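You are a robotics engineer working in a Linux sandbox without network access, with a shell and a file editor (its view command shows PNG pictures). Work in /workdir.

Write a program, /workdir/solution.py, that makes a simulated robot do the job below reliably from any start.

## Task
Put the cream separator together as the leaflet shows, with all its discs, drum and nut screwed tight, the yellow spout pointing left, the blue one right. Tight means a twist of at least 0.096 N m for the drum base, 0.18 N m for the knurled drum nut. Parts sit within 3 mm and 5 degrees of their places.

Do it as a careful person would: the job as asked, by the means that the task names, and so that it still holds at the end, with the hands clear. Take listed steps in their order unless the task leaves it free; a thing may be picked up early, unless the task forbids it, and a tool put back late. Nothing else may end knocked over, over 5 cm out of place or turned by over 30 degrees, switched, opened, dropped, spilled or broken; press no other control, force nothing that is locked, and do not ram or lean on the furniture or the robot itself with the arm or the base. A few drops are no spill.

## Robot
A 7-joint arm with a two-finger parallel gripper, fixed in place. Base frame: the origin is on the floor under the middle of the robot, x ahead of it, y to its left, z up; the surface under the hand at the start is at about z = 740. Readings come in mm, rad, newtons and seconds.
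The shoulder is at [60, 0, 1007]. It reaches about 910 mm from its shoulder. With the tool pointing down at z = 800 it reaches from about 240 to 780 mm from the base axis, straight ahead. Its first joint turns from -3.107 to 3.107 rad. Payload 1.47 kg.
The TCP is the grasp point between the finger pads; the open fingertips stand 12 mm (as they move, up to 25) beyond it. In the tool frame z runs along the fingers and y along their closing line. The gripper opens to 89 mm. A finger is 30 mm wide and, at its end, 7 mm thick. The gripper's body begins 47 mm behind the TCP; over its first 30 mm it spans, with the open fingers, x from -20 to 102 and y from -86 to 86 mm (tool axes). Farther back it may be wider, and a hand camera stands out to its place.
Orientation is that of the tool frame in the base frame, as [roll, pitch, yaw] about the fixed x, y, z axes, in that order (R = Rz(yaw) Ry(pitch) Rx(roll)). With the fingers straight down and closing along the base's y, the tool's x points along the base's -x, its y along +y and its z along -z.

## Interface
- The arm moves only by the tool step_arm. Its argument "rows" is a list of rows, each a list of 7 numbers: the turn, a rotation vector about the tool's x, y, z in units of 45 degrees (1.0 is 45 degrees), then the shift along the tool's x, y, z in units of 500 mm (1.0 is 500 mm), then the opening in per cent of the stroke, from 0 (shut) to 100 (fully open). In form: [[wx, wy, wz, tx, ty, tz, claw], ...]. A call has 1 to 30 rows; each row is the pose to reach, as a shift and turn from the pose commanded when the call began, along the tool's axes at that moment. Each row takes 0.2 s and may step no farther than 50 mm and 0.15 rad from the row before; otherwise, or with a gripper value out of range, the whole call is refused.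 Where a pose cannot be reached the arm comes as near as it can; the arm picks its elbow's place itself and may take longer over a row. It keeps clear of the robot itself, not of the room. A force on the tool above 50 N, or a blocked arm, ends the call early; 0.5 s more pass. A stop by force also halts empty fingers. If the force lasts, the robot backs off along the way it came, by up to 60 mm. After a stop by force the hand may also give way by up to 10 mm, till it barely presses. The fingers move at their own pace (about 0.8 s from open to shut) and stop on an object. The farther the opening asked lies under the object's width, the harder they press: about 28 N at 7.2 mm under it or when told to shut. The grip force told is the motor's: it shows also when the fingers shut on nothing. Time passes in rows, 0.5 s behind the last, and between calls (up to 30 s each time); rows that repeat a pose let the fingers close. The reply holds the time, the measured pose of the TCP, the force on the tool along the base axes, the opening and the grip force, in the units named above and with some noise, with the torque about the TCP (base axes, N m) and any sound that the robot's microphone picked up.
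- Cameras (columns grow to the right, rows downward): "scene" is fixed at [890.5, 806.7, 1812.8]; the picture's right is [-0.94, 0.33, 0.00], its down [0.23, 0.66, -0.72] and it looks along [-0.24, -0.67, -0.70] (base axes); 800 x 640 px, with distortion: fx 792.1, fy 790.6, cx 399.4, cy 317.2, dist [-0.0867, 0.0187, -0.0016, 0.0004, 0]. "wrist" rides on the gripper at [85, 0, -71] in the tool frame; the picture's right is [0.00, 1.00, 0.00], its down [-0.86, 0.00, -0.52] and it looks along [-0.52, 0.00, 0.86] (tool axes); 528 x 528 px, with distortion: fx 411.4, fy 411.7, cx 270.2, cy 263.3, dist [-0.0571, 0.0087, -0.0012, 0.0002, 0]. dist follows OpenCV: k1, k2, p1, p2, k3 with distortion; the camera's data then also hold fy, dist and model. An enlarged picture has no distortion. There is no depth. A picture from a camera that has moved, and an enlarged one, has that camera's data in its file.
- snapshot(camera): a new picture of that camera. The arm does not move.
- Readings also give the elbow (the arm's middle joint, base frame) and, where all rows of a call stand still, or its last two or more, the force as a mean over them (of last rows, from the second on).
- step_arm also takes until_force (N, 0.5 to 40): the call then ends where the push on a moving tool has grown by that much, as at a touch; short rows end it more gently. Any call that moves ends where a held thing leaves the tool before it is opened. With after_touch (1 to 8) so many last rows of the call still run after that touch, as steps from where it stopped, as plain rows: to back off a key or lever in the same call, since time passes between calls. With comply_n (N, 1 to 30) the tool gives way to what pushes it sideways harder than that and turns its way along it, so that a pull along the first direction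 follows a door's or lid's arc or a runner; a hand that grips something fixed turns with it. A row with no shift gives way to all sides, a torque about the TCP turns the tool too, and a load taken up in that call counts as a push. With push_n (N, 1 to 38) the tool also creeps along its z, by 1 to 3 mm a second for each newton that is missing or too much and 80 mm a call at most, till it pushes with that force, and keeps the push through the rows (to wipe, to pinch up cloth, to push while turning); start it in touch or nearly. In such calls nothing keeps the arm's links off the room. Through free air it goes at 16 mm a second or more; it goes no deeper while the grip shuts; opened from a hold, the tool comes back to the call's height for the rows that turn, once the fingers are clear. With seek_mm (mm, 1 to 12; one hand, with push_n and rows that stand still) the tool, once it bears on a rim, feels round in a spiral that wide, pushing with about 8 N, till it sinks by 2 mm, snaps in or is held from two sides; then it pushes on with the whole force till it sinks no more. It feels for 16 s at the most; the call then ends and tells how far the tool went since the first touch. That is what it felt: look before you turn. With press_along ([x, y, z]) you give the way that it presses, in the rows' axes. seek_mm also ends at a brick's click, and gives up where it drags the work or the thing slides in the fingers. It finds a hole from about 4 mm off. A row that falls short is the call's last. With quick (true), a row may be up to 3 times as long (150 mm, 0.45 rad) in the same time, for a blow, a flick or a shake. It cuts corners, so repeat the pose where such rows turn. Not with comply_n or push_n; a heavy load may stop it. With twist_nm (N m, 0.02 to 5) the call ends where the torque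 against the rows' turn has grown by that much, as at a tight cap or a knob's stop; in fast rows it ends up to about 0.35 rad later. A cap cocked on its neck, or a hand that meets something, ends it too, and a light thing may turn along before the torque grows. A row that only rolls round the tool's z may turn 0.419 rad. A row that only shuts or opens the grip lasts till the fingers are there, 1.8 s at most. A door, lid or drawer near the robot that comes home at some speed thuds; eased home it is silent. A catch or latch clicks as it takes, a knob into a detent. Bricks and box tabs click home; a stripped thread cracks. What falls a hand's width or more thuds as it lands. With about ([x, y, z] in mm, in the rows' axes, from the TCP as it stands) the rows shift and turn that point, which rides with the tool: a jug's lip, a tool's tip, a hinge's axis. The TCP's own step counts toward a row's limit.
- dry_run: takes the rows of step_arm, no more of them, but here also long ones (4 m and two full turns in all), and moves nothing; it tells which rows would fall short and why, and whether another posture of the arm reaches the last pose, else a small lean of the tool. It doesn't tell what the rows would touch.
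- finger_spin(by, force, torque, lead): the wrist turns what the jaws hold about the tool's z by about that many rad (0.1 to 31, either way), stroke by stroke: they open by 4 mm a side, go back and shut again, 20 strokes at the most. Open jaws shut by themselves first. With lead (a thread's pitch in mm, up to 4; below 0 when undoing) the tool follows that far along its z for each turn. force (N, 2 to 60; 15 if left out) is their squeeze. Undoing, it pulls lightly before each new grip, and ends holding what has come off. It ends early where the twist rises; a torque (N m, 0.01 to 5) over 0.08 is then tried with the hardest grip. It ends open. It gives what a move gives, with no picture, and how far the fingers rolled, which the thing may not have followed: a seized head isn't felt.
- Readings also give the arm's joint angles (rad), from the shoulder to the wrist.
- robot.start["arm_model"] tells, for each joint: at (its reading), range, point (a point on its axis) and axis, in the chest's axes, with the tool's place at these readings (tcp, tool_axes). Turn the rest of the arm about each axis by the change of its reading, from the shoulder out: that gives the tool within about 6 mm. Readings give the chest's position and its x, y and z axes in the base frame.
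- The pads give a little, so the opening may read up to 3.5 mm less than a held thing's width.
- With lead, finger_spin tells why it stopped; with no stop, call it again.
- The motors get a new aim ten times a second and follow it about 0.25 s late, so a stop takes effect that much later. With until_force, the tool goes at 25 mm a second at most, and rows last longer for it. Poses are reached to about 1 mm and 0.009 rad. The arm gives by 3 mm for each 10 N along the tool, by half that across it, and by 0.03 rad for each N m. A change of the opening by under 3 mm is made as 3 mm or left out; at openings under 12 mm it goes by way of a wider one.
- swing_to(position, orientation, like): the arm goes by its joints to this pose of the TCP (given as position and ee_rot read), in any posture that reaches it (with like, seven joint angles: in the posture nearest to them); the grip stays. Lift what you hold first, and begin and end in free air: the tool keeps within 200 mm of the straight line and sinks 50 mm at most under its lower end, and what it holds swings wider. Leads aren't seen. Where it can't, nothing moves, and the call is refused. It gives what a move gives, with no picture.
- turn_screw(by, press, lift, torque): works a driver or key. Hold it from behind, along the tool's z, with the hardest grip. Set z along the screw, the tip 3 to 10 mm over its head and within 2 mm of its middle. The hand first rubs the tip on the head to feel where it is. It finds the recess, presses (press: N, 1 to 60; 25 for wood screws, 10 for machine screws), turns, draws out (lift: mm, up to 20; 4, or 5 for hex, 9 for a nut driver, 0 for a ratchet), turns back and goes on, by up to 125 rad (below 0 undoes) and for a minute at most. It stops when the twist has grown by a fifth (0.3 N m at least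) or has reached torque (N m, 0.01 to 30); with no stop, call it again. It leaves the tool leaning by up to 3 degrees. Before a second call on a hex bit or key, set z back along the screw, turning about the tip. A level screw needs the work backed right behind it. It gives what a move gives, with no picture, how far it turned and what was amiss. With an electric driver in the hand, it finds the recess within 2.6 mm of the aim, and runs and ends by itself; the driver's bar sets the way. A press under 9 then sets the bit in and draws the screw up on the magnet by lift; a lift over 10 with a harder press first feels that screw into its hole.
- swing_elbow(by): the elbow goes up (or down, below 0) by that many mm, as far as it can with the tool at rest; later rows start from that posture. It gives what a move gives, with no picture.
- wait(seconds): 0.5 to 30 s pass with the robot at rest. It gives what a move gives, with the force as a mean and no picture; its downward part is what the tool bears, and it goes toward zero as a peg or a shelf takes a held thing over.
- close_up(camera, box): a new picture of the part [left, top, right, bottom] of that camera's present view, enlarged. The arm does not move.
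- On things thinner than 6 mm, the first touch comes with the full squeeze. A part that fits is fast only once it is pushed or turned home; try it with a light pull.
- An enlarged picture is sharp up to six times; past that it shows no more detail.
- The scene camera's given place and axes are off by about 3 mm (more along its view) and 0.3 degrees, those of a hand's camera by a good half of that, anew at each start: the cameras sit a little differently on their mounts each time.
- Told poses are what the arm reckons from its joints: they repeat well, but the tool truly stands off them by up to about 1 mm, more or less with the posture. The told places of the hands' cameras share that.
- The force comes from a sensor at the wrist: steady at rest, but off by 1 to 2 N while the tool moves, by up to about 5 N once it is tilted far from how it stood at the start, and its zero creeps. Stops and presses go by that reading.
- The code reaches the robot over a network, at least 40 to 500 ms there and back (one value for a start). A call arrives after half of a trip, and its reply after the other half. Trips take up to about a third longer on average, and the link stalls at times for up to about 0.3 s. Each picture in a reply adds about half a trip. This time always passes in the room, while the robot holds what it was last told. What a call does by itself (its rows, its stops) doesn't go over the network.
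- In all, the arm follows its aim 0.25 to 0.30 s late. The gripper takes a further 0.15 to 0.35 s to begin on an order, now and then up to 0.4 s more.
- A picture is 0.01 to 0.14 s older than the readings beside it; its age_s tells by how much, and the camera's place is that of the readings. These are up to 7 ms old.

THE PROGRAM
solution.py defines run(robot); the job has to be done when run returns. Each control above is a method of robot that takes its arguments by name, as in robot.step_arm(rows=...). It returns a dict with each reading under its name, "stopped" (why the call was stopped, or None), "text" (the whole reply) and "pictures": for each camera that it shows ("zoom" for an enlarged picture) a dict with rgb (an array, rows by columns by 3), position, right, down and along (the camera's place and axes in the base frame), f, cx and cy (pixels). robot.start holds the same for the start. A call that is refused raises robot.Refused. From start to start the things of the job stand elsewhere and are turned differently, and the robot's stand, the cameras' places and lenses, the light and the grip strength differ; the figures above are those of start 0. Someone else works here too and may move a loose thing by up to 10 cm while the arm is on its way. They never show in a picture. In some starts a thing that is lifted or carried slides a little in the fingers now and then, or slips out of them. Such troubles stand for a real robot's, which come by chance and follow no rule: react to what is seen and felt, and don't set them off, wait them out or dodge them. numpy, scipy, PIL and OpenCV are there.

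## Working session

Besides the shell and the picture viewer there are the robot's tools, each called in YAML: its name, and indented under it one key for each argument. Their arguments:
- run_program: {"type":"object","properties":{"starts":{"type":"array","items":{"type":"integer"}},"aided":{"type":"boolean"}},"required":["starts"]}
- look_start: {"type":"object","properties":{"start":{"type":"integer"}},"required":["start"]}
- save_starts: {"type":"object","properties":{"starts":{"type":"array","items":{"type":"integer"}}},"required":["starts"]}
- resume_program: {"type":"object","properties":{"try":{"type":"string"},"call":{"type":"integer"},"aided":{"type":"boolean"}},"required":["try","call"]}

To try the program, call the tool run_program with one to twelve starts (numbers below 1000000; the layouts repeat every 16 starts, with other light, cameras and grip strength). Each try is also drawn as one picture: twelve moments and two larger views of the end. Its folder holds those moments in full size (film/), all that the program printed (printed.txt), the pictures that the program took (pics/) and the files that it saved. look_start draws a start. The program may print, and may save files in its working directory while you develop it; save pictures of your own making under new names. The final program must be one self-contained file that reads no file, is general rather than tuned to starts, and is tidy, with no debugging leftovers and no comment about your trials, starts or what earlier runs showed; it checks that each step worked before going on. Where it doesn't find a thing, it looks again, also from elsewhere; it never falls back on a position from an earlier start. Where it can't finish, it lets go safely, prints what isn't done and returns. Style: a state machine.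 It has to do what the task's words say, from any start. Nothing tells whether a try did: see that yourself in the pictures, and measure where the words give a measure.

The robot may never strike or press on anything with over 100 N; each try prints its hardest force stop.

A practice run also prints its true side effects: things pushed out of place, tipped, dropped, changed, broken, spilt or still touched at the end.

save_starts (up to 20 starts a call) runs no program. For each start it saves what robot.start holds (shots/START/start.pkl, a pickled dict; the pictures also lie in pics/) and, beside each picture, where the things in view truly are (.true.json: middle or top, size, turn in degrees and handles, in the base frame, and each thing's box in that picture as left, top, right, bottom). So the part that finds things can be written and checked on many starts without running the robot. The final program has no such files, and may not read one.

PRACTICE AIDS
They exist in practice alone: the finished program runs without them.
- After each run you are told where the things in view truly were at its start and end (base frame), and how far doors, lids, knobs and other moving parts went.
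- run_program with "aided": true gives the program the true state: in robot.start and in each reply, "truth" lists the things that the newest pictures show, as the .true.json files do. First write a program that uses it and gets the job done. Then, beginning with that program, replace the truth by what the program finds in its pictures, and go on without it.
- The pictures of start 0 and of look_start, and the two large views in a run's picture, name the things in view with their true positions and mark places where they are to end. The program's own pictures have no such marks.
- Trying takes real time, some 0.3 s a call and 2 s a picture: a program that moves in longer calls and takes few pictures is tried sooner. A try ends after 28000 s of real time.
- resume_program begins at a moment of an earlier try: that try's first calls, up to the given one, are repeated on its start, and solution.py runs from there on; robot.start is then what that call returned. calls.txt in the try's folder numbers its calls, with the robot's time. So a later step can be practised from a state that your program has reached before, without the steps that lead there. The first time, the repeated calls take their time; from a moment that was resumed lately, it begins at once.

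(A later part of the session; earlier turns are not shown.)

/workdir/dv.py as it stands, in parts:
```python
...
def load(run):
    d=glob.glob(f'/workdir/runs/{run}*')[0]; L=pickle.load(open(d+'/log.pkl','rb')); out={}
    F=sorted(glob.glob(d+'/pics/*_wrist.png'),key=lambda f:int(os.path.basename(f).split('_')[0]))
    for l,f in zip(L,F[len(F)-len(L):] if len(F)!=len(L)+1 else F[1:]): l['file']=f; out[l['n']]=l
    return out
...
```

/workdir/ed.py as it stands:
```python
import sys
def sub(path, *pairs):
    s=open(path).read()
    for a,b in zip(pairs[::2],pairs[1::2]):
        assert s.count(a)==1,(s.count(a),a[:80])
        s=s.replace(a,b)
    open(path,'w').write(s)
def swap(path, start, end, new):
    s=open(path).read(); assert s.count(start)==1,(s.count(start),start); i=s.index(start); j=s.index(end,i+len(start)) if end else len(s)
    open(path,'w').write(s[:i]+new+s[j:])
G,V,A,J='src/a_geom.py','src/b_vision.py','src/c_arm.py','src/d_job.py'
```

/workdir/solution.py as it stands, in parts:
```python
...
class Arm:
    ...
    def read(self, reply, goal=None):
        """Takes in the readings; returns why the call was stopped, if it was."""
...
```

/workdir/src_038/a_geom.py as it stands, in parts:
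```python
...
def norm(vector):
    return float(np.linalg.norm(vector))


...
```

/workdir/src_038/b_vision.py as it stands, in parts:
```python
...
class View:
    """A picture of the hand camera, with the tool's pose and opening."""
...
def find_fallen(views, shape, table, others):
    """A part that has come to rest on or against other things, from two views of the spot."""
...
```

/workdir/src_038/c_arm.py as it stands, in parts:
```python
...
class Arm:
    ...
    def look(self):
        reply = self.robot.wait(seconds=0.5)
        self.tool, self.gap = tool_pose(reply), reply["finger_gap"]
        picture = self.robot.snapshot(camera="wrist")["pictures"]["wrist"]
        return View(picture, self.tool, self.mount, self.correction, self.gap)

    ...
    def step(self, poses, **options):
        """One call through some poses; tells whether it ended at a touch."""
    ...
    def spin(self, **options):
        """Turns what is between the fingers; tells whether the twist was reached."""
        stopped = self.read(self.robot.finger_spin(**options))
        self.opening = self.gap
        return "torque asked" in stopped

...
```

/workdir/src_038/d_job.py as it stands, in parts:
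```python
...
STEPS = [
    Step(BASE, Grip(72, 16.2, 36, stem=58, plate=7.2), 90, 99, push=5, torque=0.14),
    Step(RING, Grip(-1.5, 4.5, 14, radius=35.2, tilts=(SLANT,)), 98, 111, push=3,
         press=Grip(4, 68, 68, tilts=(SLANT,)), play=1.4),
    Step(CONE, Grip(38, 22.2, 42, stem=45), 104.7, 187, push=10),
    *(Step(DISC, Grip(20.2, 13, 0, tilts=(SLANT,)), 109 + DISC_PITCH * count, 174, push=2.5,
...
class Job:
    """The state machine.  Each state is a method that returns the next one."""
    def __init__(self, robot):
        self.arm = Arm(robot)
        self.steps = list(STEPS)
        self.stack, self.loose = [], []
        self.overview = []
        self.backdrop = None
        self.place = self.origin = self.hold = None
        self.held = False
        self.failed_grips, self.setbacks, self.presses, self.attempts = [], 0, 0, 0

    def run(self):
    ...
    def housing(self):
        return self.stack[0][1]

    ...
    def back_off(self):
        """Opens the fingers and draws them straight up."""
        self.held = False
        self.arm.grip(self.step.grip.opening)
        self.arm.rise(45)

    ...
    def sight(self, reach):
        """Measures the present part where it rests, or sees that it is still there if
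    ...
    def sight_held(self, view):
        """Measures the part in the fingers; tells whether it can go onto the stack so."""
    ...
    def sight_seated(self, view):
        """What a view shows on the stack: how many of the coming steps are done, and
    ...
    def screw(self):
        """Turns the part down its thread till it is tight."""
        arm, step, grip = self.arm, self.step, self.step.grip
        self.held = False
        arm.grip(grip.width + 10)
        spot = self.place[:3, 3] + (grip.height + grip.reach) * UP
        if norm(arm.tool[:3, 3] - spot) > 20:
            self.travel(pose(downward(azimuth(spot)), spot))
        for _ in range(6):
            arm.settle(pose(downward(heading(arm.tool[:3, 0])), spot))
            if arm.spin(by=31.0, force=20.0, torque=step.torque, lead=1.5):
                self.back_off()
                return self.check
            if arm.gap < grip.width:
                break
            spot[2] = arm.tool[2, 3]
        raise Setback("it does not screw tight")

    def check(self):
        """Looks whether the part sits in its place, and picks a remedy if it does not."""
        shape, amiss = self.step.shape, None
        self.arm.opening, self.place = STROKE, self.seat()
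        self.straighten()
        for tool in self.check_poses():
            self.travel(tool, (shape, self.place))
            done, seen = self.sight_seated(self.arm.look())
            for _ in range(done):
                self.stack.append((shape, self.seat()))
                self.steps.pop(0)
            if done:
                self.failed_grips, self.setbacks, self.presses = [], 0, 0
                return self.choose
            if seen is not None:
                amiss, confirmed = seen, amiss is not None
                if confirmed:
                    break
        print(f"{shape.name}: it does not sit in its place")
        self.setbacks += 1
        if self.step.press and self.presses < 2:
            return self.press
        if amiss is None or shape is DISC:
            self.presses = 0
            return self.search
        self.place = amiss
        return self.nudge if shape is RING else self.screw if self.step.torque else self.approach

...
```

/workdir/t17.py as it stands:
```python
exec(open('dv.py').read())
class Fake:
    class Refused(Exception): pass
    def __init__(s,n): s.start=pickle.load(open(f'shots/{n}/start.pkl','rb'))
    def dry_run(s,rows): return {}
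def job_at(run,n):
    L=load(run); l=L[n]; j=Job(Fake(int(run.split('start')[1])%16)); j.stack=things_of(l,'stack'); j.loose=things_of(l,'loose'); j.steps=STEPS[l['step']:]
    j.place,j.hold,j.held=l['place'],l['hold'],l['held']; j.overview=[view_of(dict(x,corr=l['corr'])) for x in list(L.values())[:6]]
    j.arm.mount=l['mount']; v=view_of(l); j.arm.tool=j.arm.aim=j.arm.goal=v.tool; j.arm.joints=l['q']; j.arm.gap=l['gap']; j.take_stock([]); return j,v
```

View /workdir/runs/038_start90/film.png

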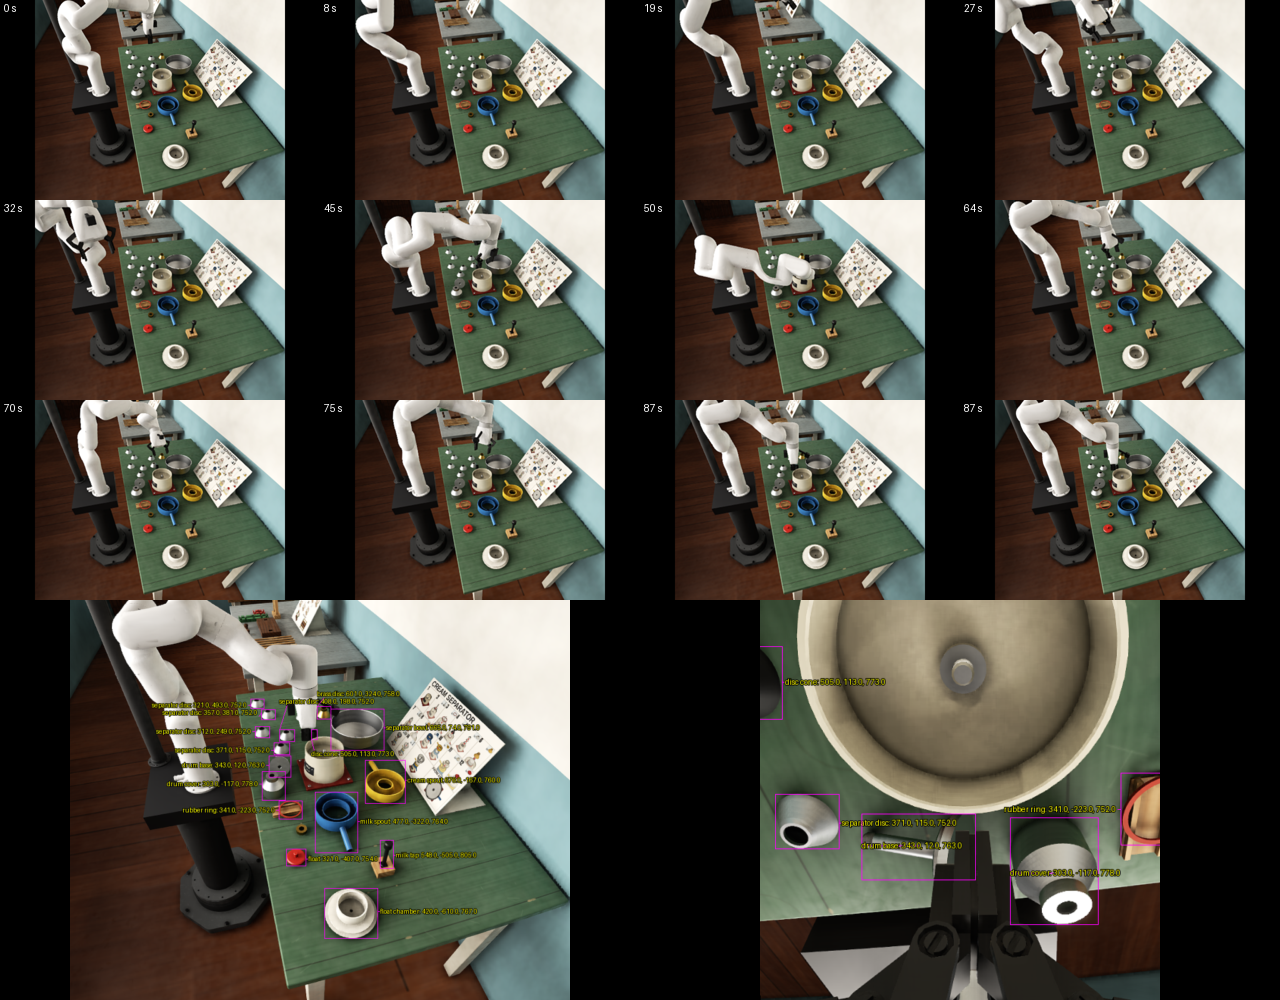

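```bash
cd /workdir && cat t35.py; grep -n "colours\|\.lens\|\.focal\|\.centre" src/*.py dev.py dv.py | cut -c1-140
```

```text
# replay take_stock on the first survey(s) of runs and compare with the places later taken
exec(open('/workdir/t17.py').read())
for run in sys.argv[1:]:
    L=list(load(run).values()); corr=L[-1]['corr']; j=Job(Fake(int(run.split('start')[1])%16)); j.stack=things_of(L[-1],'stack')[:1]
    t0=time.time(); j.take_stock([view_of(dict(l,corr=corr)) for l in L[:6]]); o=[len(j.loose)]
    if len(j.loose)<19:
        more=[l for l in L if l['state']=='search' and l['step']==0]
        if len(more)>=13: j.take_stock([view_of(l) for l in more[6:13]]); o.append(len(j.loose))
    T=[(NAMES[t['name']],true_xy(t)) for l in L[:6] for t in l['truth'] if t['name'] in NAMES]+[(STEPS[l['step']].shape,l['place'][:2,3]) for l in L if l['state']=='take']
    for s,p in j.loose:
        d=min([norm(xy-p[:2,3]) for sh,xy in T if sh is s],default=-1)
        if d>4 or d<0 or (lean(p)>.3 and s is not BASE): o.append('%s off %.0f lean %.1f at %s'%(s.name,d,lean(p),p[:2,3].round()))
    print(run[2]+run[9:].rjust(3),*o,[s.name for s in Counter(x.shape for x in STEPS)-Counter(s for s,_ in j.loose)],'%.0fs'%(time.time()-t0),flush=True)
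src/b_vision.py:28:        self.focal = np.array([picture["f"], picture.get("fy", picture["f"])])
src/b_vision.py:29:        self.centre = np.array([picture["cx"], picture["cy"]])
src/b_vision.py:30:        self.lens = np.array(picture.get("dist", np.zeros(5)), float)
src/b_vision.py:33:        self.colours = self._colours()
src/b_vision.py:36:    def _colours(self):
src/b_vision.py:83:        k1, k2, p1, p2, k3 = self.lens
src/b_vision.py:88:        return bent * self.focal + self.centre
src/b_vision.py:125:        spacing = max(2.0, 4.0 * norm(place[:3, 3] - self.eye) / self.focal[0])
src/b_vision.py:149:        weights = cv2.dilate(self.colours[colour], np.ones((5, 5))) * self.open_area()
src/b_vision.py:184:        match = self.sample(self.colours[solid.colour], self.project(points[shown])[None])[0]
src/b_vision.py:269:    """Where on the table the colours of a view suggest that a part stands."""
src/b_vision.py:281:        match = cv2.filter2D(view.sample(view.colours[colour], pixels) * seen, -1, kernel)
src/b_vision.py:303:    colour = view.sample(view.colours[pipe.colour], view.project(points))
src/b_vision.py:368:    return view.sample(view.colours["table"], view.project(ring)[None]).mean() > 0.6
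src/d_job.py:196:        return np.any([(view.sample(view.colours["table"], pixels[None])[0] > 0.4)
```

```bash
cd /workdir && export OMP_NUM_THREADS=1 OPENBLAS_NUM_THREADS=1; (python3 t35.py $(ls runs | grep "^031") 028_start33 028_start36 > /tmp/base_a.txt 2>&1 & python3 t35.py $(ls runs | grep "^032") 028_start39 028_start46 > /tmp/base_b.txt 2>&1; wait); cat /tmp/base_a.txt /tmp/base_b.txt
```

```text
1 47 19 [] 28s
1 48 19 [] 27s
1 49 19 [] 15s
1 50 19 [] 28s
1 51 19 [] 26s
1 52 19 [] 14s
1 53 19 [] 14s
1 54 19 [] 28s
1 55 19 [] 14s
1 56 19 [] 26s
1 57 19 [] 28s
1 58 19 [] 28s
8 33 19 [] 15s
8 36 19 milk tap off 4 lean 0.0 at [ 602. -356.] [] 18s
2 59 19 [] 15s
2 60 19 [] 30s
2 61 19 milk tap off 4 lean 0.0 at [ 551. -458.] [] 31s
2 62 19 rubber ring off 2 lean 0.3 at [ 361. -214.] float off 4 lean 0.0 at [ 497. -530.] milk tap off 4 lean 0.0 at [ 601. -510.] [] 27s
2 63 19 [] 27s
2 64 19 steel disc off 5 lean 0.0 at [674. 225.] [] 23s
2 65 19 [] 14s
2 66 19 [] 28s
2 67 19 milk tap off -1 lean 0.0 at [ 599. -406.] [] 29s
2 68 19 [] 15s
2 69 19 [] 15s
2 70 19 [] 29s
8 39 19 milk tap off 4 lean 0.0 at [ 601. -407.] [] 15s
8 46 19 [] 34s
```

```bash
cd /workdir && python3 - <<'EOF'
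from ed import *
sub(J, '''        self.held = False
        self.failed_grips, self.setbacks, self.presses, self.attempts = [], 0, 0, 0
''', '''        self.held = self.tight = False
        self.failed_grips, self.setbacks, self.presses, self.attempts = [], 0, 0, 0
''',
'''            if arm.spin(by=31.0, force=20.0, torque=step.torque, lead=1.5):
                self.back_off()
''', '''            self.tight = arm.spin(by=31.0, force=20.0, torque=step.torque, lead=1.5)
            if self.tight:
                self.back_off()
''',
'''            done, seen = self.sight_seated(self.arm.look())
            for _ in range(done):
''', '''            done, seen = self.sight_seated(self.arm.look())
            if done and self.step.torque and not self.tight:
                return self.screw
            for _ in range(done):
''',
'''                self.failed_grips, self.setbacks, self.presses = [], 0, 0
''', '''                self.failed_grips, self.setbacks, self.presses, self.tight = [], 0, 0, False
''')
EOF
export OMP_NUM_THREADS=1 OPENBLAS_NUM_THREADS=1; (python3 t35.py $(ls runs | grep "^031") 028_start33 028_start36 > /tmp/new_a.txt 2>&1 & python3 t35.py $(ls runs | grep "^032") 028_start39 028_start46 > /tmp/new_b.txt 2>&1; wait); cat /tmp/new_a.txt /tmp/new_b.txt; sed -n '505,530p' runs/038_start84/calls.txt
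```

```text
1 47 19 [] 15s
1 48 19 [] 14s
1 49 19 [] 9s
1 50 19 [] 15s
1 51 19 [] 15s
1 52 19 [] 9s
1 53 19 [] 9s
1 54 19 [] 15s
1 55 19 [] 10s
1 56 19 [] 17s
1 57 19 [] 19s
1 58 19 [] 19s
8 33 19 [] 11s
8 36 19 milk tap off 4 lean 0.0 at [ 602. -356.] [] 11s
2 59 19 [] 9s
2 60 19 [] 16s
2 61 19 milk tap off 4 lean 0.0 at [ 551. -458.] [] 15s
2 62 19 rubber ring off 2 lean 0.3 at [ 361. -214.] float off 4 lean 0.0 at [ 497. -530.] milk tap off 4 lean 0.0 at [ 601. -510.] [] 15s
2 63 19 [] 14s
2 64 19 steel disc off 5 lean 0.0 at [674. 225.] [] 13s
2 65 19 [] 9s
2 66 19 [] 16s
2 67 19 milk tap off -1 lean 0.0 at [ 599. -406.] [] 17s
2 68 19 [] 10s
2 69 19 [] 13s
2 70 19 [] 17s
8 39 19 milk tap off 4 lean 0.0 at [ 601. -407.] [] 10s
8 46 19 [] 17s
505 1054.4 s dry_run
506 1059.0 s step_arm
507 1060.4 s wait
508 1060.9 s snapshot
509 1061.7 s dry_run
510 1065.9 s step_arm
511 1067.3 s wait
512 1067.7 s snapshot
513 1070.4 s step_arm
514 1070.9 s dry_run
515 1075.7 s step_arm
516 1077.1 s step_arm
517 1144.6 s finger_spin
518 1146.9 s step_arm
519 1174.2 s finger_spin
520 1175.8 s step_arm
521 1178.2 s step_arm
522 1178.8 s dry_run
523 1184.0 s step_arm
524 1185.4 s wait
525 1185.7 s snapshot
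526 1187.0 s dry_run
527 1187.5 s dry_run
528 1192.3 s step_arm
529 1193.6 s wait
530 1194.0 s snapshot
```

```bash
cd /workdir && cat src_038/[a-z]_*.py > /tmp/old_sol.py && cat src/[a-z]_*.py > /tmp/new_sol.py && cat > t58.py <<'EOF'
import sys,pickle,glob,os,time,numpy as np
sys.path.insert(0,'/tmp'); import old_sol,new_sol
from PIL import Image
class Fake:
    class Refused(Exception): pass
    def __init__(s,n): s.start=pickle.load(open(f'shots/{n}/start.pkl','rb'))
def setup(M,run,l,f):
    SH={s.shape.name:s.shape for s in M.STEPS}; SH['housing']=M.HOUSING
    j=M.Job(Fake(int(run.split('start')[1])%16)); j.stack=[(SH[a],p) for a,p in l['stack']]; j.loose=[(SH[a],p) for a,p in l['loose']]; j.steps=M.STEPS[l['step']:]
    j.place,j.hold,j.held=l['place'],l['hold'],l['held']; j.arm.gap=l['gap']
    v=M.View(dict(l['pic'],rgb=np.array(Image.open(f).convert('RGB'))),l['tool'],l['mount'],l['corr'],l['gap']); j.arm.look=lambda:v
    return j,v
for run in sys.argv[1:]:
    d='runs/'+run; L=pickle.load(open(d+'/log.pkl','rb')); F=sorted(glob.glob(d+'/pics/*_wrist.png'),key=lambda f:int(os.path.basename(f).split('_')[0])); F=F[len(F)-len(L):]
    worst=0; diff=0; n=0; fallen=0
    for k,(l,f) in enumerate(zip(L,F)):
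        out=[]
        for M in (old_sol,new_sol):
            j,v=setup(M,run,l,f)
            try:
                if l['state']=='check': a,p=j.sight_seated(v); out.append((a,p))
                elif l['state'] in('approach','take'): j.sight(14 if l['state']=='approach' else 4); out.append((0,j.place))
                elif l['state'] in('weigh_up','put_on'): out.append((j.sight_held(v),j.hold))
                elif l['state']=='search' and L[k-1]['state']=='search' and L[k-2]['state']!='search' and fallen<2 and run<'031':
                    t=time.time(); r=M.find_fallen([setup(M,run,L[k-1],F[k-1])[1],v],j.step.shape,j.housing[2,3],j.others); out.append((len(r),r[0][1] if r else None)); print('  fallen',j.step.shape.name,len(r),'%.0f s'%(time.time()-t)); fallen+=M is new_sol
            except M.Setback as e: out.append((str(e),None))
        if not out: continue
        n+=1; (a,p),(b,q)=out
        if a!=b or (p is None)!=(q is None): diff+=1; print(run,l['n'],l['state'],a,b)
        elif p is not None:
            e=np.linalg.norm(p[:3,3]-q[:3,3]); worst=max(worst,e)
            if e>0.3: print(run,l['n'],l['state'],'%.2f'%e)
    print(run,n,'views, differing',diff,'worst %.2f'%worst,flush=True)
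EOF
export OMP_NUM_THREADS=1 OPENBLAS_NUM_THREADS=1; (timeout 560 python3 t58.py 032_start62 033_start67 030_start41 > /tmp/a.txt 2>&1 & timeout 560 python3 t58.py 031_start56 030_start42 > /tmp/b.txt 2>&1; wait); cat /tmp/a.txt /tmp/b.txt
```

```text
032_start62 123 views, differing 0 worst 0.00
033_start67 126 views, differing 0 worst 0.00
  fallen drum base 1 46 s
  fallen drum base 1 11 s
  fallen drum base 1 43 s
  fallen drum base 1 10 s
030_start41 41 views, differing 0 worst 0.00
031_start56 132 views, differing 0 worst 0.00
  fallen drum base 1 48 s
  fallen drum base 1 10 s
  fallen drum base 1 48 s
  fallen drum base 1 10 s
030_start42 140 views, differing 0 worst 0.00
```

```bash
cd /workdir && cat build.sh && sh build.sh && wc -l solution.py && awk 'length>100' solution.py | wc -l && python3 -m pyflakes solution.py; python3 -c "import ast;ast.parse(open('solution.py').read())"; rm -rf src_039; cp -r src src_039; ls; free -m
```

```text
#!/bin/sh
# sh build.sh            -> final build ; sh build.sh dev [STOP_AT] -> with spy
cat src/[a-z]_*.py > solution.py
if [ "$1" = dev ]; then
  echo "STOP_AT = ${2:-99}" >> solution.py
  echo "STATES = '$(sed -n '/-- the states/,$p' src/d_job.py | grep -o '^    def [a-z_]*(self)' | sed 's/    def //; s/(self)//' | tr '\n' ' ')'" >> solution.py
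  cat dev.py >> solution.py
fi
python3 -m py_compile solution.py
2008 solution.py
0
__pycache__
base0.py
base1.py
build.sh
dev.py
dropper.py
dropper2.py
drops.py
dv.py
e1.py
e10.py
e11.py
e12.py
e2.py
e3.py
e4.py
e5.py
e6.py
e7.py
e8.py
e9.py
ed.py
f1.py
l.sh
mont.py
noroom.py
o.sh
o1.txt
pics
putback.py
resume.sh
runs
shots
slider.py
solution.py
src
src_025
src_028
src_031
src_032
src_035
src_038
src_039
start0
sv.py
t1.py
t10.py
t11.py
t12.py
t13.py
t14.py
t15.py
t16.py
t17.py
t18.py
t19.py
t2.py
t20.py
t21.py
t22.py
t23.py
t24.py
t25.py
t26.py
t27.py
t28.py
t29.py
t3.py
t30.py
t31.py
t32.py
t33.py
t34.py
t35.py
t36.py
t37.py
t38.py
t39.py
t4.py
t40.py
t41.py
t42.py
t43.py
t44.py
t45.py
t46.py
t47.py
t48.py
t49.py
t5.py
t50.py
t51.py
t52.py
t53.py
t54.py
t55.py
t56.py
t57.py
t58.py
t6.py
t7.py
t8.py
t9.py
v
               total        used        free      shared  buff/cache   available
Mem:            3984         371        3053          13         803        3613
Swap:              0           0           0
python3.13: No module named pyflakes
```

```bash
cd /workdir && sed -n 1,520p solution.py
```

```text
"""Puts a cream separator together.

The hand camera finds the parts and measures each one on the table, in the
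fingers and on the stack by fitting its outline to the picture.  A state
machine takes the parts in the leaflet's order and checks every step.
Lengths are in mm, angles in rad, and a pose is a 4 x 4 matrix.
"""
import copy
import itertools
import math
from collections import Counter
from functools import cached_property

import cv2
import numpy as np
from scipy.optimize import least_squares
from scipy.spatial.transform import Rotation

UP = np.array([0.0, 0.0, 1.0])
TABLE = 740.0


# ---------------------------------------------------------------- poses

def pose(turn=None, place=(0, 0, 0)):
    matrix = np.eye(4)
    if turn is not None:
        matrix[:3, :3] = turn
    matrix[:3, 3] = place
    return matrix


def inverse(matrix):
    turn = matrix[:3, :3].T
    return pose(turn, -turn @ matrix[:3, 3])


def apply(matrix, points):
    return np.asarray(points, float) @ matrix[:3, :3].T + matrix[:3, 3]


def rot(vector):
    return cv2.Rodrigues(np.array(vector, float))[0]


def rotvec(turn):
    return Rotation.from_matrix(turn).as_rotvec()


def shifted(matrix, shift):
    return pose(matrix[:3, :3], matrix[:3, 3] + shift)


def raised(matrix, height):
    return shifted(matrix, height * UP)


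def turned(matrix, vector, about):
    """The pose after a turn, given in base axes, about a point."""
    turn = rot(vector)
    return pose(turn @ matrix[:3, :3], about + turn @ (matrix[:3, 3] - about))


def between(one, other, share):
    """The pose a share of the way from one pose to another."""
    step = inverse(one) @ other
    return one @ pose(rot(share * rotvec(step[:3, :3])), share * step[:3, 3])


def differ(one, other, distance, angle):
    """Whether two poses are more than a distance or an angle apart."""
    step = inverse(one) @ other
    return norm(step[:3, 3]) > distance or norm(rotvec(step[:3, :3])) > angle


def level(angle):
    return np.array([math.cos(angle), math.sin(angle), 0.0])


def heading(vector):
    return math.atan2(vector[1], vector[0])


def wrap(angle):
    return (angle + math.pi) % (2 * math.pi) - math.pi


def norm(vector):
    return float(np.linalg.norm(vector))


def unit(vectors):
    length = np.linalg.norm(vectors, axis=-1, keepdims=True)
    return vectors / np.maximum(length, 1e-9)


def lean(matrix):
    """How far a pose's z axis is from upright."""
    return math.acos(np.clip(matrix[2, 2], -1, 1))


def apart(one, other):
    """The level distance between two poses."""
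    return norm(one[:2, 3] - other[:2, 3])


def downward(yaw, tilt=0.0):
    """Tool axes: fingers down, camera toward yaw, fingers tilted that way."""
    return rot(yaw * UP) @ np.diag([1.0, -1.0, -1.0]) @ rot([0, tilt, 0])


# ---------------------------------------------------------------- the gripper

STROKE = 89.0
FINGER_HALF_WIDTH = 15.0


def finger_reach(gap):
    """How far the fingertips stand beyond the TCP at an opening."""
    return math.sqrt(55.0 ** 2 - (gap / 2 - 9) ** 2) - 29.1


def finger_boxes(gap):
    """The fingers and their links as boxes (low, high) in the tool frame."""
    tip, half = finger_reach(gap), gap / 2
    right = [((-15, half, tip - 42), (15, half + 7, tip)),
             ((-9, half, tip - 46), (9, half + 13, tip - 7)),
             ((-15, half * 0.5, -47), (15, half + 21, tip - 38)),
             ((-8, half, -66), (8, half * 0.75 + 52, tip - 50 - gap * 0.1))]
    left = [((a[0], -b[1], a[2]), (b[0], -a[1], b[2])) for a, b in right]
    return np.array(right + left, float)


HAND_BOXES = np.array([((-26, -50, -100), (26, 50, -47)),
                       ((-37, -50, -165), (37, 50, -100)),
                       ((-55, -18, -124), (-30, 18, -82)),
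                       ((74, -13, -101), (107, 13, -66)),
                       ((30, -6, -132), (80, 6, -90)),
                       ((-40, -53, -230), (40, 53, -165))], float)


def box_points(boxes, spacing):
    """Points on the faces of boxes."""
    points = []
    for low, high in boxes:
        ticks = [np.linspace(a, b, int((b - a) / spacing) + 2) for a, b in zip(low, high)]
        block = np.array(list(itertools.product(*ticks)))
        points.append(block[((block == low) | (block == high)).any(1)])
    return np.vstack(points)


HAND_POINTS = box_points(HAND_BOXES, 15.0)


# ---------------------------------------------------------------- the parts

def ray_spans(origins, rays, low, high):
    """Where rays enter and leave a box, as fractions of their length."""
    rays = np.where(np.abs(rays) < 1e-9, 1e-9, rays)
    one, other = (low - origins) / rays, (high - origins) / rays
    return np.minimum(one, other).max(-1), np.maximum(one, other).min(-1)


class Solid:
    """A turned shape.  Its section runs anticlockwise through (r, z) points;
    a third number marks a corner that shows as a sharp circle."""

    CELL = 0.5

    def __init__(self, section, colour, place=None):
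        self.section = np.array([point[:2] for point in section], float)
        self.circles = [point[:2] for point in section if len(point) > 2]
        self.colour = colour
        self.place = pose() if place is None else place
        self.radius, self.top = self.section.max(0)
        size = (int(self.top / self.CELL) + 8, int(self.radius / self.CELL) + 8)
        filled = np.zeros(size, np.uint8)
        corners = (self.section / self.CELL + [0, 3]) * 8
        cv2.fillPoly(filled, [corners.round().astype(np.int32)], 1, shift=3)
        self.core = cv2.erode(filled, np.ones((3, 3), np.uint8)) > 0

    def sides(self):
        """The faces as (one end, other end, outward normal) in (r, z)."""
        for one, other in zip(self.section, np.roll(self.section, -1, 0)):
            if one[0] > 0 or other[0] > 0:
                along = unit(other - one)
                yield one, other, np.array([along[1], -along[0]])

    def outline(self, eye, spacing):
        """Points and tangents of the lines that show from a viewpoint."""
        points, tangents = [], []
        for radius, height in self.circles:
            count = int(np.clip(2 * math.pi * radius / spacing, 16, 90))
            angle = np.arange(count) * 2 * math.pi / count
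            cos, sin = np.cos(angle), np.sin(angle)
            points.append(np.c_[radius * cos, radius * sin, 0 * cos + height])
            tangents.append(np.c_[-sin, cos, 0 * cos])
        distance = max(norm(eye[:2]), 1e-6)
        for one, other, normal in self.sides():
            length = norm(other - one)
            if normal[0] < 0.2 or length < 6:
                continue
            cosine = (normal @ one - normal[1] * eye[2]) / (normal[0] * distance)
            if abs(cosine) > 0.98:
                continue
            share = np.linspace(0.1, 0.9, int(length / spacing) + 2)[:, None]
            for sign in (1, -1):
                out = level(heading(eye) + sign * math.acos(cosine))
                start, end = (out * r + UP * z for r, z in (one, other))
                points.append(start + share * (end - start))
                tangents.append(0 * share + unit(end - start))
        return np.vstack(points), np.vstack(tangents)

    def surface(self, spacing):
        """Points all over the surface, with their outward normals."""
        points, normals = [], []
        for one, other, normal in self.sides():
            rings = int(norm(other - one) / spacing + 0.8)
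            for ring in range(rings):
                radius, height = one + (other - one) * (ring + 0.5) / rings
                count = max(6, int(2 * math.pi * radius / spacing))
                angle = np.arange(count) * 2 * math.pi / count
                out = np.c_[np.cos(angle), np.sin(angle), 0 * angle]
                points.append(out * radius + UP * height)
                normals.append(out * normal[0] + UP * normal[1])
        return np.vstack(points), np.vstack(normals)

    def hides(self, points, eye):
        """Which points, in this shape's frame, it hides from a viewpoint."""
        rays = eye - points
        high = np.array([self.radius, self.radius, self.top])
        enter, leave = ray_spans(points, rays, high * [-1, -1, 0], high)
        enter = np.maximum(enter, 1.2 / np.linalg.norm(rays, axis=1))
        hidden = enter < np.minimum(leave, 1)
        share = np.linspace(enter[hidden], leave[hidden], 56).T[..., None]
        walk = points[hidden, None] + share * rays[hidden, None]
        column = np.hypot(walk[..., 0], walk[..., 1]) / self.CELL + 0.5
        row = walk[..., 2] / self.CELL + 3.5
        column = np.minimum(column.astype(int), self.core.shape[1] - 1)
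        row = np.clip(row.astype(int), 0, self.core.shape[0] - 1)
        hidden[hidden] = self.core[row, column].any(1)
        return hidden


class Shape:
    """A part: solids and straight edges, with z up from its underside.

    marks: level rings (inner r, outer r, z, colour) that give it away from above.
    foot: the points of a plate or holder that stands on the table with it.
    stand: the height of its underside over the table, and by how much that and
    its tilt may differ.
    rolls: the two circles (r, z) that bear it when it lies on its side.
    """

    def __init__(self, name, solids, marks, lines=(), foot=None, stand=(0, 0.5, 0.003),
                 rolls=None):
        self.name, self.solids, self.marks = name, solids, marks
        self.lines, self.stand, self.rolls = lines, stand, rolls
        self.radius, self.top = solids[0].radius, solids[0].top
        self.pipe = solids[1] if len(solids) > 1 else None
        self.keyed = bool(self.pipe or lines)
        self.wide = self.radius > 60
        self.body = Shape(name, solids[:1], marks) if self.keyed else self
        self.hull, self.cloud = (
            np.vstack([apply(solid.place, solid.surface(spacing)[0]) for solid in solids])
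            for spacing in (max(5.0, self.radius / 5), 2.0))
        if foot is not None:
            self.cloud = np.vstack([self.cloud, foot])

    def lying(self, middle, yaw):
        """Its pose on its side, about a point of the table, the top toward yaw."""
        (low_r, low_z), (high_r, high_z) = self.rolls
        droop = math.atan2(low_r - high_r, high_z - low_z)
        height = low_r * math.cos(droop) + low_z * math.sin(droop)
        return pose(rot(yaw * UP) @ rot([0, math.pi / 2 + droop, 0]),
                    middle + height * UP - 0.3 * self.top * level(yaw))

    def tumbled(self, middle):
        """Its poses at all likely tilts and heights over a point of the table."""
        tilts = np.arange(0, 0.7, 0.16)
        if self.rolls:
            tilts = np.r_[tilts, lean(self.lying(middle, 0)) + np.array([-0.35, 0, 0.35])]
        for tilt in tilts:
            for yaw in np.linspace(0, 2 * math.pi, 1 + int(30 * math.sin(tilt)), endpoint=False):
                turn = rot(tilt * level(yaw))
                lowest = (self.hull @ turn[2]).min()
                for height in np.arange(0, 110, 12 if self.wide else 20):
                    yield pose(turn, middle + (height - lowest) * UP)


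def slab(half, height):
    return box_points([((-half, -half, height - 1), (half, half, height))], 2.0)


def spout(name, colour, top, collar, collar_top, collar_foot):
    pan = Solid([(collar_foot - 3.6, 2), (58, 0), (62, 0), (62, 6), (66.2, 6),
                 (66.2, top, 1), (62.6, top - 0.8, 1), (62.6, 12), (collar_foot, 8),
                 (collar, collar_top, 1), (collar - 3.5, collar_top, 1)], colour)
    pipe = Solid([(0, 0), (9, 0), (9, 79, 1), (0, 79)], colour,
                 pose(rot([0, 1.712, 0]), (66, 0, 22.4)))
    return Shape(name, [pan, pipe], [(42, 66, top - 8, colour), (70, 76, top, "table")])


def disc(name, colour, top, rolls=None):
    section = [(27.9, 0), (30.8, 0, 1), (14.45, 23.4), (14.45, top, 1), (11.25, top, 1),
               (11.25, 23.4)]
    if top == 23.4:
        del section[5], section[2]
    shade = "bright" if colour == "steel" else colour
    return Shape(name, [Solid(section, colour)],
                 [(0, 9, top, "dark"), (12, 15, top, shade), (16, 28, 11, colour)],
                 rolls=rolls)


PLATE_EDGES = [apply(pose(rot(k * math.pi / 2 * UP)), [(84, -75, 8), (84, 75, 8)])
               for k in range(4)]

HOUSING = Shape(
    "housing",
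    [Solid([(0, 8), (72.6, 8), (66.7, 80), (66.7, 111.4, 1), (62.4, 111.4, 1), (62.4, 79),
            (11, 79), (11, 90), (5, 90), (5, 101.3), (3.9, 102.4, 1), (0, 102.4)], "steel")],
    [(62, 67, 111.4, "bright"), (20, 55, 85, "steel"), (78, 96, 8, "red")],
    lines=PLATE_EDGES, foot=slab(84, 12.5))
BASE = Shape(
    "drum base",
    [Solid([(0, 0), (37.9, 0, 1), (37.9, 7.7, 1), (32.4, 7.7), (32.4, 13.3, 1), (30.7, 14.5, 1),
            (8, 14.5), (7.9, 87.6, 1), (7.8, 98.6), (6.3, 100.4, 1), (0, 100.4)], "steel")],
    [(10, 30, 14.7, "bright"), (0, 6, 100, "bright"), (42, 48, 0, "table")],
    rolls=((38, 8), (7.8, 98.6)))
RING = Shape(
    "rubber ring",
    [Solid([(32.7, 0, 1), (37.6, 0, 1), (37.6, 4, 1), (32.6, 4, 1)], "red")],
    [(33.5, 37.5, 9, "red"), (42, 47, 9, "table")],
    stand=(6, 6, 0.15))
CONE = Shape(
    "disc cone",
    [Solid([(8.3, 0), (30.7, 0, 1), (14.4, 23.4), (11.1, 23.4), (11.1, 64), (9.9, 65.3, 1),
            (8.3, 65.3)], "dark")],
    [(0, 29, 4, "dark"), (0, 9, 60, "dark"), (35, 41, 0, "table")],
    rolls=((30.8, 0), (11.1, 64)))
DISC = disc("steel disc", "steel", 23.4)
BRASS = disc("brass disc", "gold", 35.1, rolls=((30.8, 0), (14.45, 35.1)))
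COVER = Shape(
    "drum cover",
    [Solid([(34.5, 0), (37.3, 0, 1), (37.3, 38.6, 1), (20.4, 62.2), (20.4, 76, 1),
            (8.3, 76, 1), (8.3, 73), (17, 73), (17, 61), (34.5, 37)], "steel")],
    [(0, 6, 76, "dark"), (10, 19, 76, "bright"), (22, 36, 50, "steel")],
    rolls=((37.3, 0), (37.3, 38.6)))
NUT = Shape(
    "drum nut",
    [Solid([(8.1, 0), (16.5, 0, 1), (16.5, 12.6, 1), (8.1, 12.6, 1)], "gold")],
    [(0, 6, 12.7, "dark"), (9, 15, 12.7, "gold"), (21, 27, 0, "table")],
    rolls=((16.5, 0), (16.5, 12.6)))
BLUE = spout("blue spout", "blue", 48.1, 43.9, 36.1, 43.9)
YELLOW = spout("yellow spout", "gold", 40.1, 27.3, 30.2, 35)
CHAMBER = Shape(
    "float chamber",
    [Solid([(58, 0), (62, 0), (62, 6), (66.4, 6), (66.4, 8.9, 1), (58.3, 8.9), (58.3, 17.2, 1),
            (37.3, 17.2), (37.3, 53.1, 1), (33.7, 52.3, 1), (33.7, 17.7), (3.5, 17.7),
            (3.5, 14), (58, 14)], "steel")],
    [(39, 65, 15, "bright"), (0, 37, 40, "steel"), (71, 78, 0, "table")])
FLOAT = Shape(
    "float",
    [Solid([(0, 0), (24.8, 0), (27.7, 2.9, 1), (27.7, 8.9, 1), (24.8, 12), (6.6, 12), (6.6, 27),
            (5.4, 27.7, 1), (0, 27.7)], "red")],
    [(0, 26, 12, "red"), (32, 38, 0, "table")])
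BOWL = Shape(
    "bowl",
    [Solid([(10.9, 0), (32.5, 0), (33, 6), (40, 6), (92.5, 45), (100.6, 101.4, 1),
            (96.2, 100.9, 1), (88.7, 47.5, 1), (37.9, 10, 1), (14, 10), (14, 28.1, 1),
            (10.9, 28.1, 1)], "steel")],
    [(96, 101, 101.4, "bright"), (30, 85, 50, "steel"), (106, 114, 101.4, "table")])
TAP = Shape(
    "milk tap",
    [Solid([(0, 0), (8.6, 0, 1), (9.1, 22.8, 1), (5, 25), (5, 101), (10.9, 103, 1),
            (10.9, 119, 1), (8, 122, 1), (0, 122)], "dark")],
    [(0, 9, 122, "dark"), (0, 4, 70, "dark"), (13, 23, 24.5, "wood")],
    foot=slab(30, 22.5), stand=(2.1, 1, 0.003), rolls=((8.6, 0), (10.9, 103)))


# ---------------------------------------------------------------- pictures

def ramp(values, zero, one):
    return np.clip((values - zero) / (one - zero), 0, 1)


def hues(image):
    """How far red outweighs green, and green blue."""
    logs = np.log(image + 10)
    return logs[..., 0] - logs[..., 1], logs[..., 1] - logs[..., 2]


def camera_pose(picture):
    axes = np.c_[picture["right"], picture["down"], picture["along"]]
    return pose(Rotation.from_matrix(axes).as_matrix(), picture["position"])


class View:
    """A picture of the hand camera, with the tool's pose and opening."""

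    def __init__(self, picture, tool, mount, correction, gap):
        self.tool = tool
        self.told = tool @ mount
        self.camera = self.told @ correction
        self.fingers = finger_boxes(gap) + np.array([-1.0, 1.0])[:, None]
        self.focal = float(picture["f"]), float(picture.get("fy", picture["f"]))
        self.centre = float(picture["cx"]), float(picture["cy"])
        self.lens = [float(term) for term in picture.get("dist", np.zeros(5))]
        self.image = cv2.GaussianBlur(picture["rgb"].astype(np.float32), (0, 0), 0.7)
        self.size = np.array(self.image.shape[1::-1])

    @cached_property
    def colours(self):
        """How much each pixel has of each colour, out of 255.  The table is the measure
        of the light."""
        warm, sunny = hues(self.image)
        table = (warm < -0.12) & (sunny > 0.08) & (sunny < 0.5)
        cast, usual = 0.0, 110.0
        if table.mean() > 0.02:
            cast = np.median((warm + sunny)[table])
            usual = max(85.0, np.median(self.image[table, 1]))
        balanced = np.minimum(self.image * np.exp(np.float32([-cast / 2, 0, cast / 2])), 238)
        warm, sunny = hues(balanced)
        value = balanced.max(2)
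        glare = ramp(value, 190, 235)
        green = ramp(warm, -0.10, -0.17) * ramp(sunny, 0.08, 0.15) * ramp(sunny, 0.55, 0.45)
        dark = ramp(value / usual, 0.55, 0.35)
        plain = ramp(np.abs(warm + 0.03), 0.26, 0.12) * ramp(np.abs(sunny - 0.07), 0.26, 0.14)
        shares = {"table": green * ramp(value / usual, 0.25, 0.45),
                  "dark": dark * ramp(np.abs(sunny - 0.1), 0.45, 0.3),
                  "steel": plain * (1 - dark),
                  "bright": plain * ramp(value / usual, 1.0, 1.3),
                  "red": ramp(warm, 0.25, 0.45) * ramp(sunny, 0.5, 0.35),
                  "gold": ramp(sunny + 0.2 * glare, 0.36, 0.5) * ramp(warm, -0.15, -0.05),
                  "wood": ramp(warm, 0.0, 0.07) * ramp(sunny, 0.1, 0.2),
                  "blue": ramp(sunny, -0.05, -0.2)}
        shares["other"] = 1 - shares["table"]
        return {name: np.round(255 * share).astype(np.uint8) for name, share in shares.items()}

    @cached_property
    def edges(self):
        """Edge strength times the cosine and sine of twice its direction; none at the border."""
        logs = np.log(self.image + 30)
        dx = cv2.Sobel(logs, cv2.CV_32F, 1, 0) / 8
        dy = cv2.Sobel(logs, cv2.CV_32F, 0, 1) / 8
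        double = np.dstack([(dx * dx - dy * dy).sum(2), (2 * dx * dy).sum(2)])
        power = np.linalg.norm(double, axis=2, keepdims=True)
        edges = cv2.GaussianBlur(double / (power + 0.06 ** 2), (0, 0), 0.8)
        return np.pad(edges[3:-3, 3:-3], [(3, 3), (3, 3), (0, 0)])

    @property
    def eye(self):
        return self.camera[:3, 3]

    def middle(self, height):
        """The point at some height that shows in the middle of the picture."""
        along = self.camera[:3, 2]
        return self.eye + along * (height - self.eye[2]) / along[2]

    def through_lens(self, right, down, depth):
        """The pixels of points that are given in the camera's axes."""
        depth = np.maximum(depth, 1.0)
        x, y = np.clip(right / depth, -1.5, 1.5), np.clip(down / depth, -1.5, 1.5)
        k1, k2, p1, p2, k3 = self.lens
        square = x * x + y * y
        scale = 1 + square * (k1 + square * (k2 + square * k3)) + 2 * p1 * y + 2 * p2 * x
        return np.stack([(x * scale + p2 * square) * self.focal[0] + self.centre[0],
                         (y * scale + p1 * square) * self.focal[1] + self.centre[1]], -1)

    def project(self, points):
        return self.through_lens(*np.moveaxis(apply(inverse(self.camera), points), -1, 0))

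    def sweep(self, points, shifts):
        """The pixels of some points, in a row for each of some shifts."""
        points, shifts = apply(inverse(self.camera), points), shifts @ self.camera[:3, :3]
        return self.through_lens(*(np.add.outer(shifts[:, axis], points[:, axis], dtype=np.float32)
                                   for axis in range(3)))

    def inside(self, pixels, border=3):
        return ((pixels > border) & (pixels < self.size - 1 - border)).all(-1)

    def sample(self, image, pixels):
        """An image's values at a two-dimensional array of pixels."""
        return cv2.remap(image, np.asarray(pixels, np.float32), None, cv2.INTER_LINEAR,
                         borderMode=cv2.BORDER_REPLICATE)

    def colour(self, name, pixels):
        """How much of a colour there is at some pixels, from 0 to 1."""
        shares = self.sample(self.colours[name], pixels.reshape(-1, *pixels.shape[-2:]))
        return shares.reshape(pixels.shape[:-1]) / np.float32(255)

    def open_area(self):
        """The pixels that the fingers leave free."""
        area = np.ones(self.size[::-1], np.float32)
        for low, high in self.fingers:
            corners = apply(self.tool, list(itertools.product(*zip(low, high))))
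            cv2.fillConvexPoly(area, cv2.convexHull(self.project(corners).astype(np.int32)), 0)
        return cv2.erode(area, np.ones((9, 9)), borderValue=0)

    def shows(self, points, things):
        """Which points are in the picture, hidden neither by the fingers nor by things."""
        shown = self.inside(self.project(points))
        to_tool = inverse(self.tool)
        local = apply(to_tool, points)
        rays = apply(to_tool, self.eye) - local
        for low, high in self.fingers:
            enter, leave = ray_spans(local, rays, low, high)
            shown &= (enter > leave) | (leave < 0)
        for shape, place in things:
            for solid in shape.solids:
                to_solid = inverse(place @ solid.place)
                shown[shown] = ~solid.hides(apply(to_solid, points[shown]),
                                            apply(to_solid, self.eye))
        return shown

    def outline(self, shape, place, others):
        """The visible outline: points, their pixels, the normals in the picture,
        and the share of the outline that nothing else hides."""
        spacing = max(2.0, 4.0 * norm(place[:3, 3] - self.eye) / self.focal[0])
        points, tangents = [], []
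```

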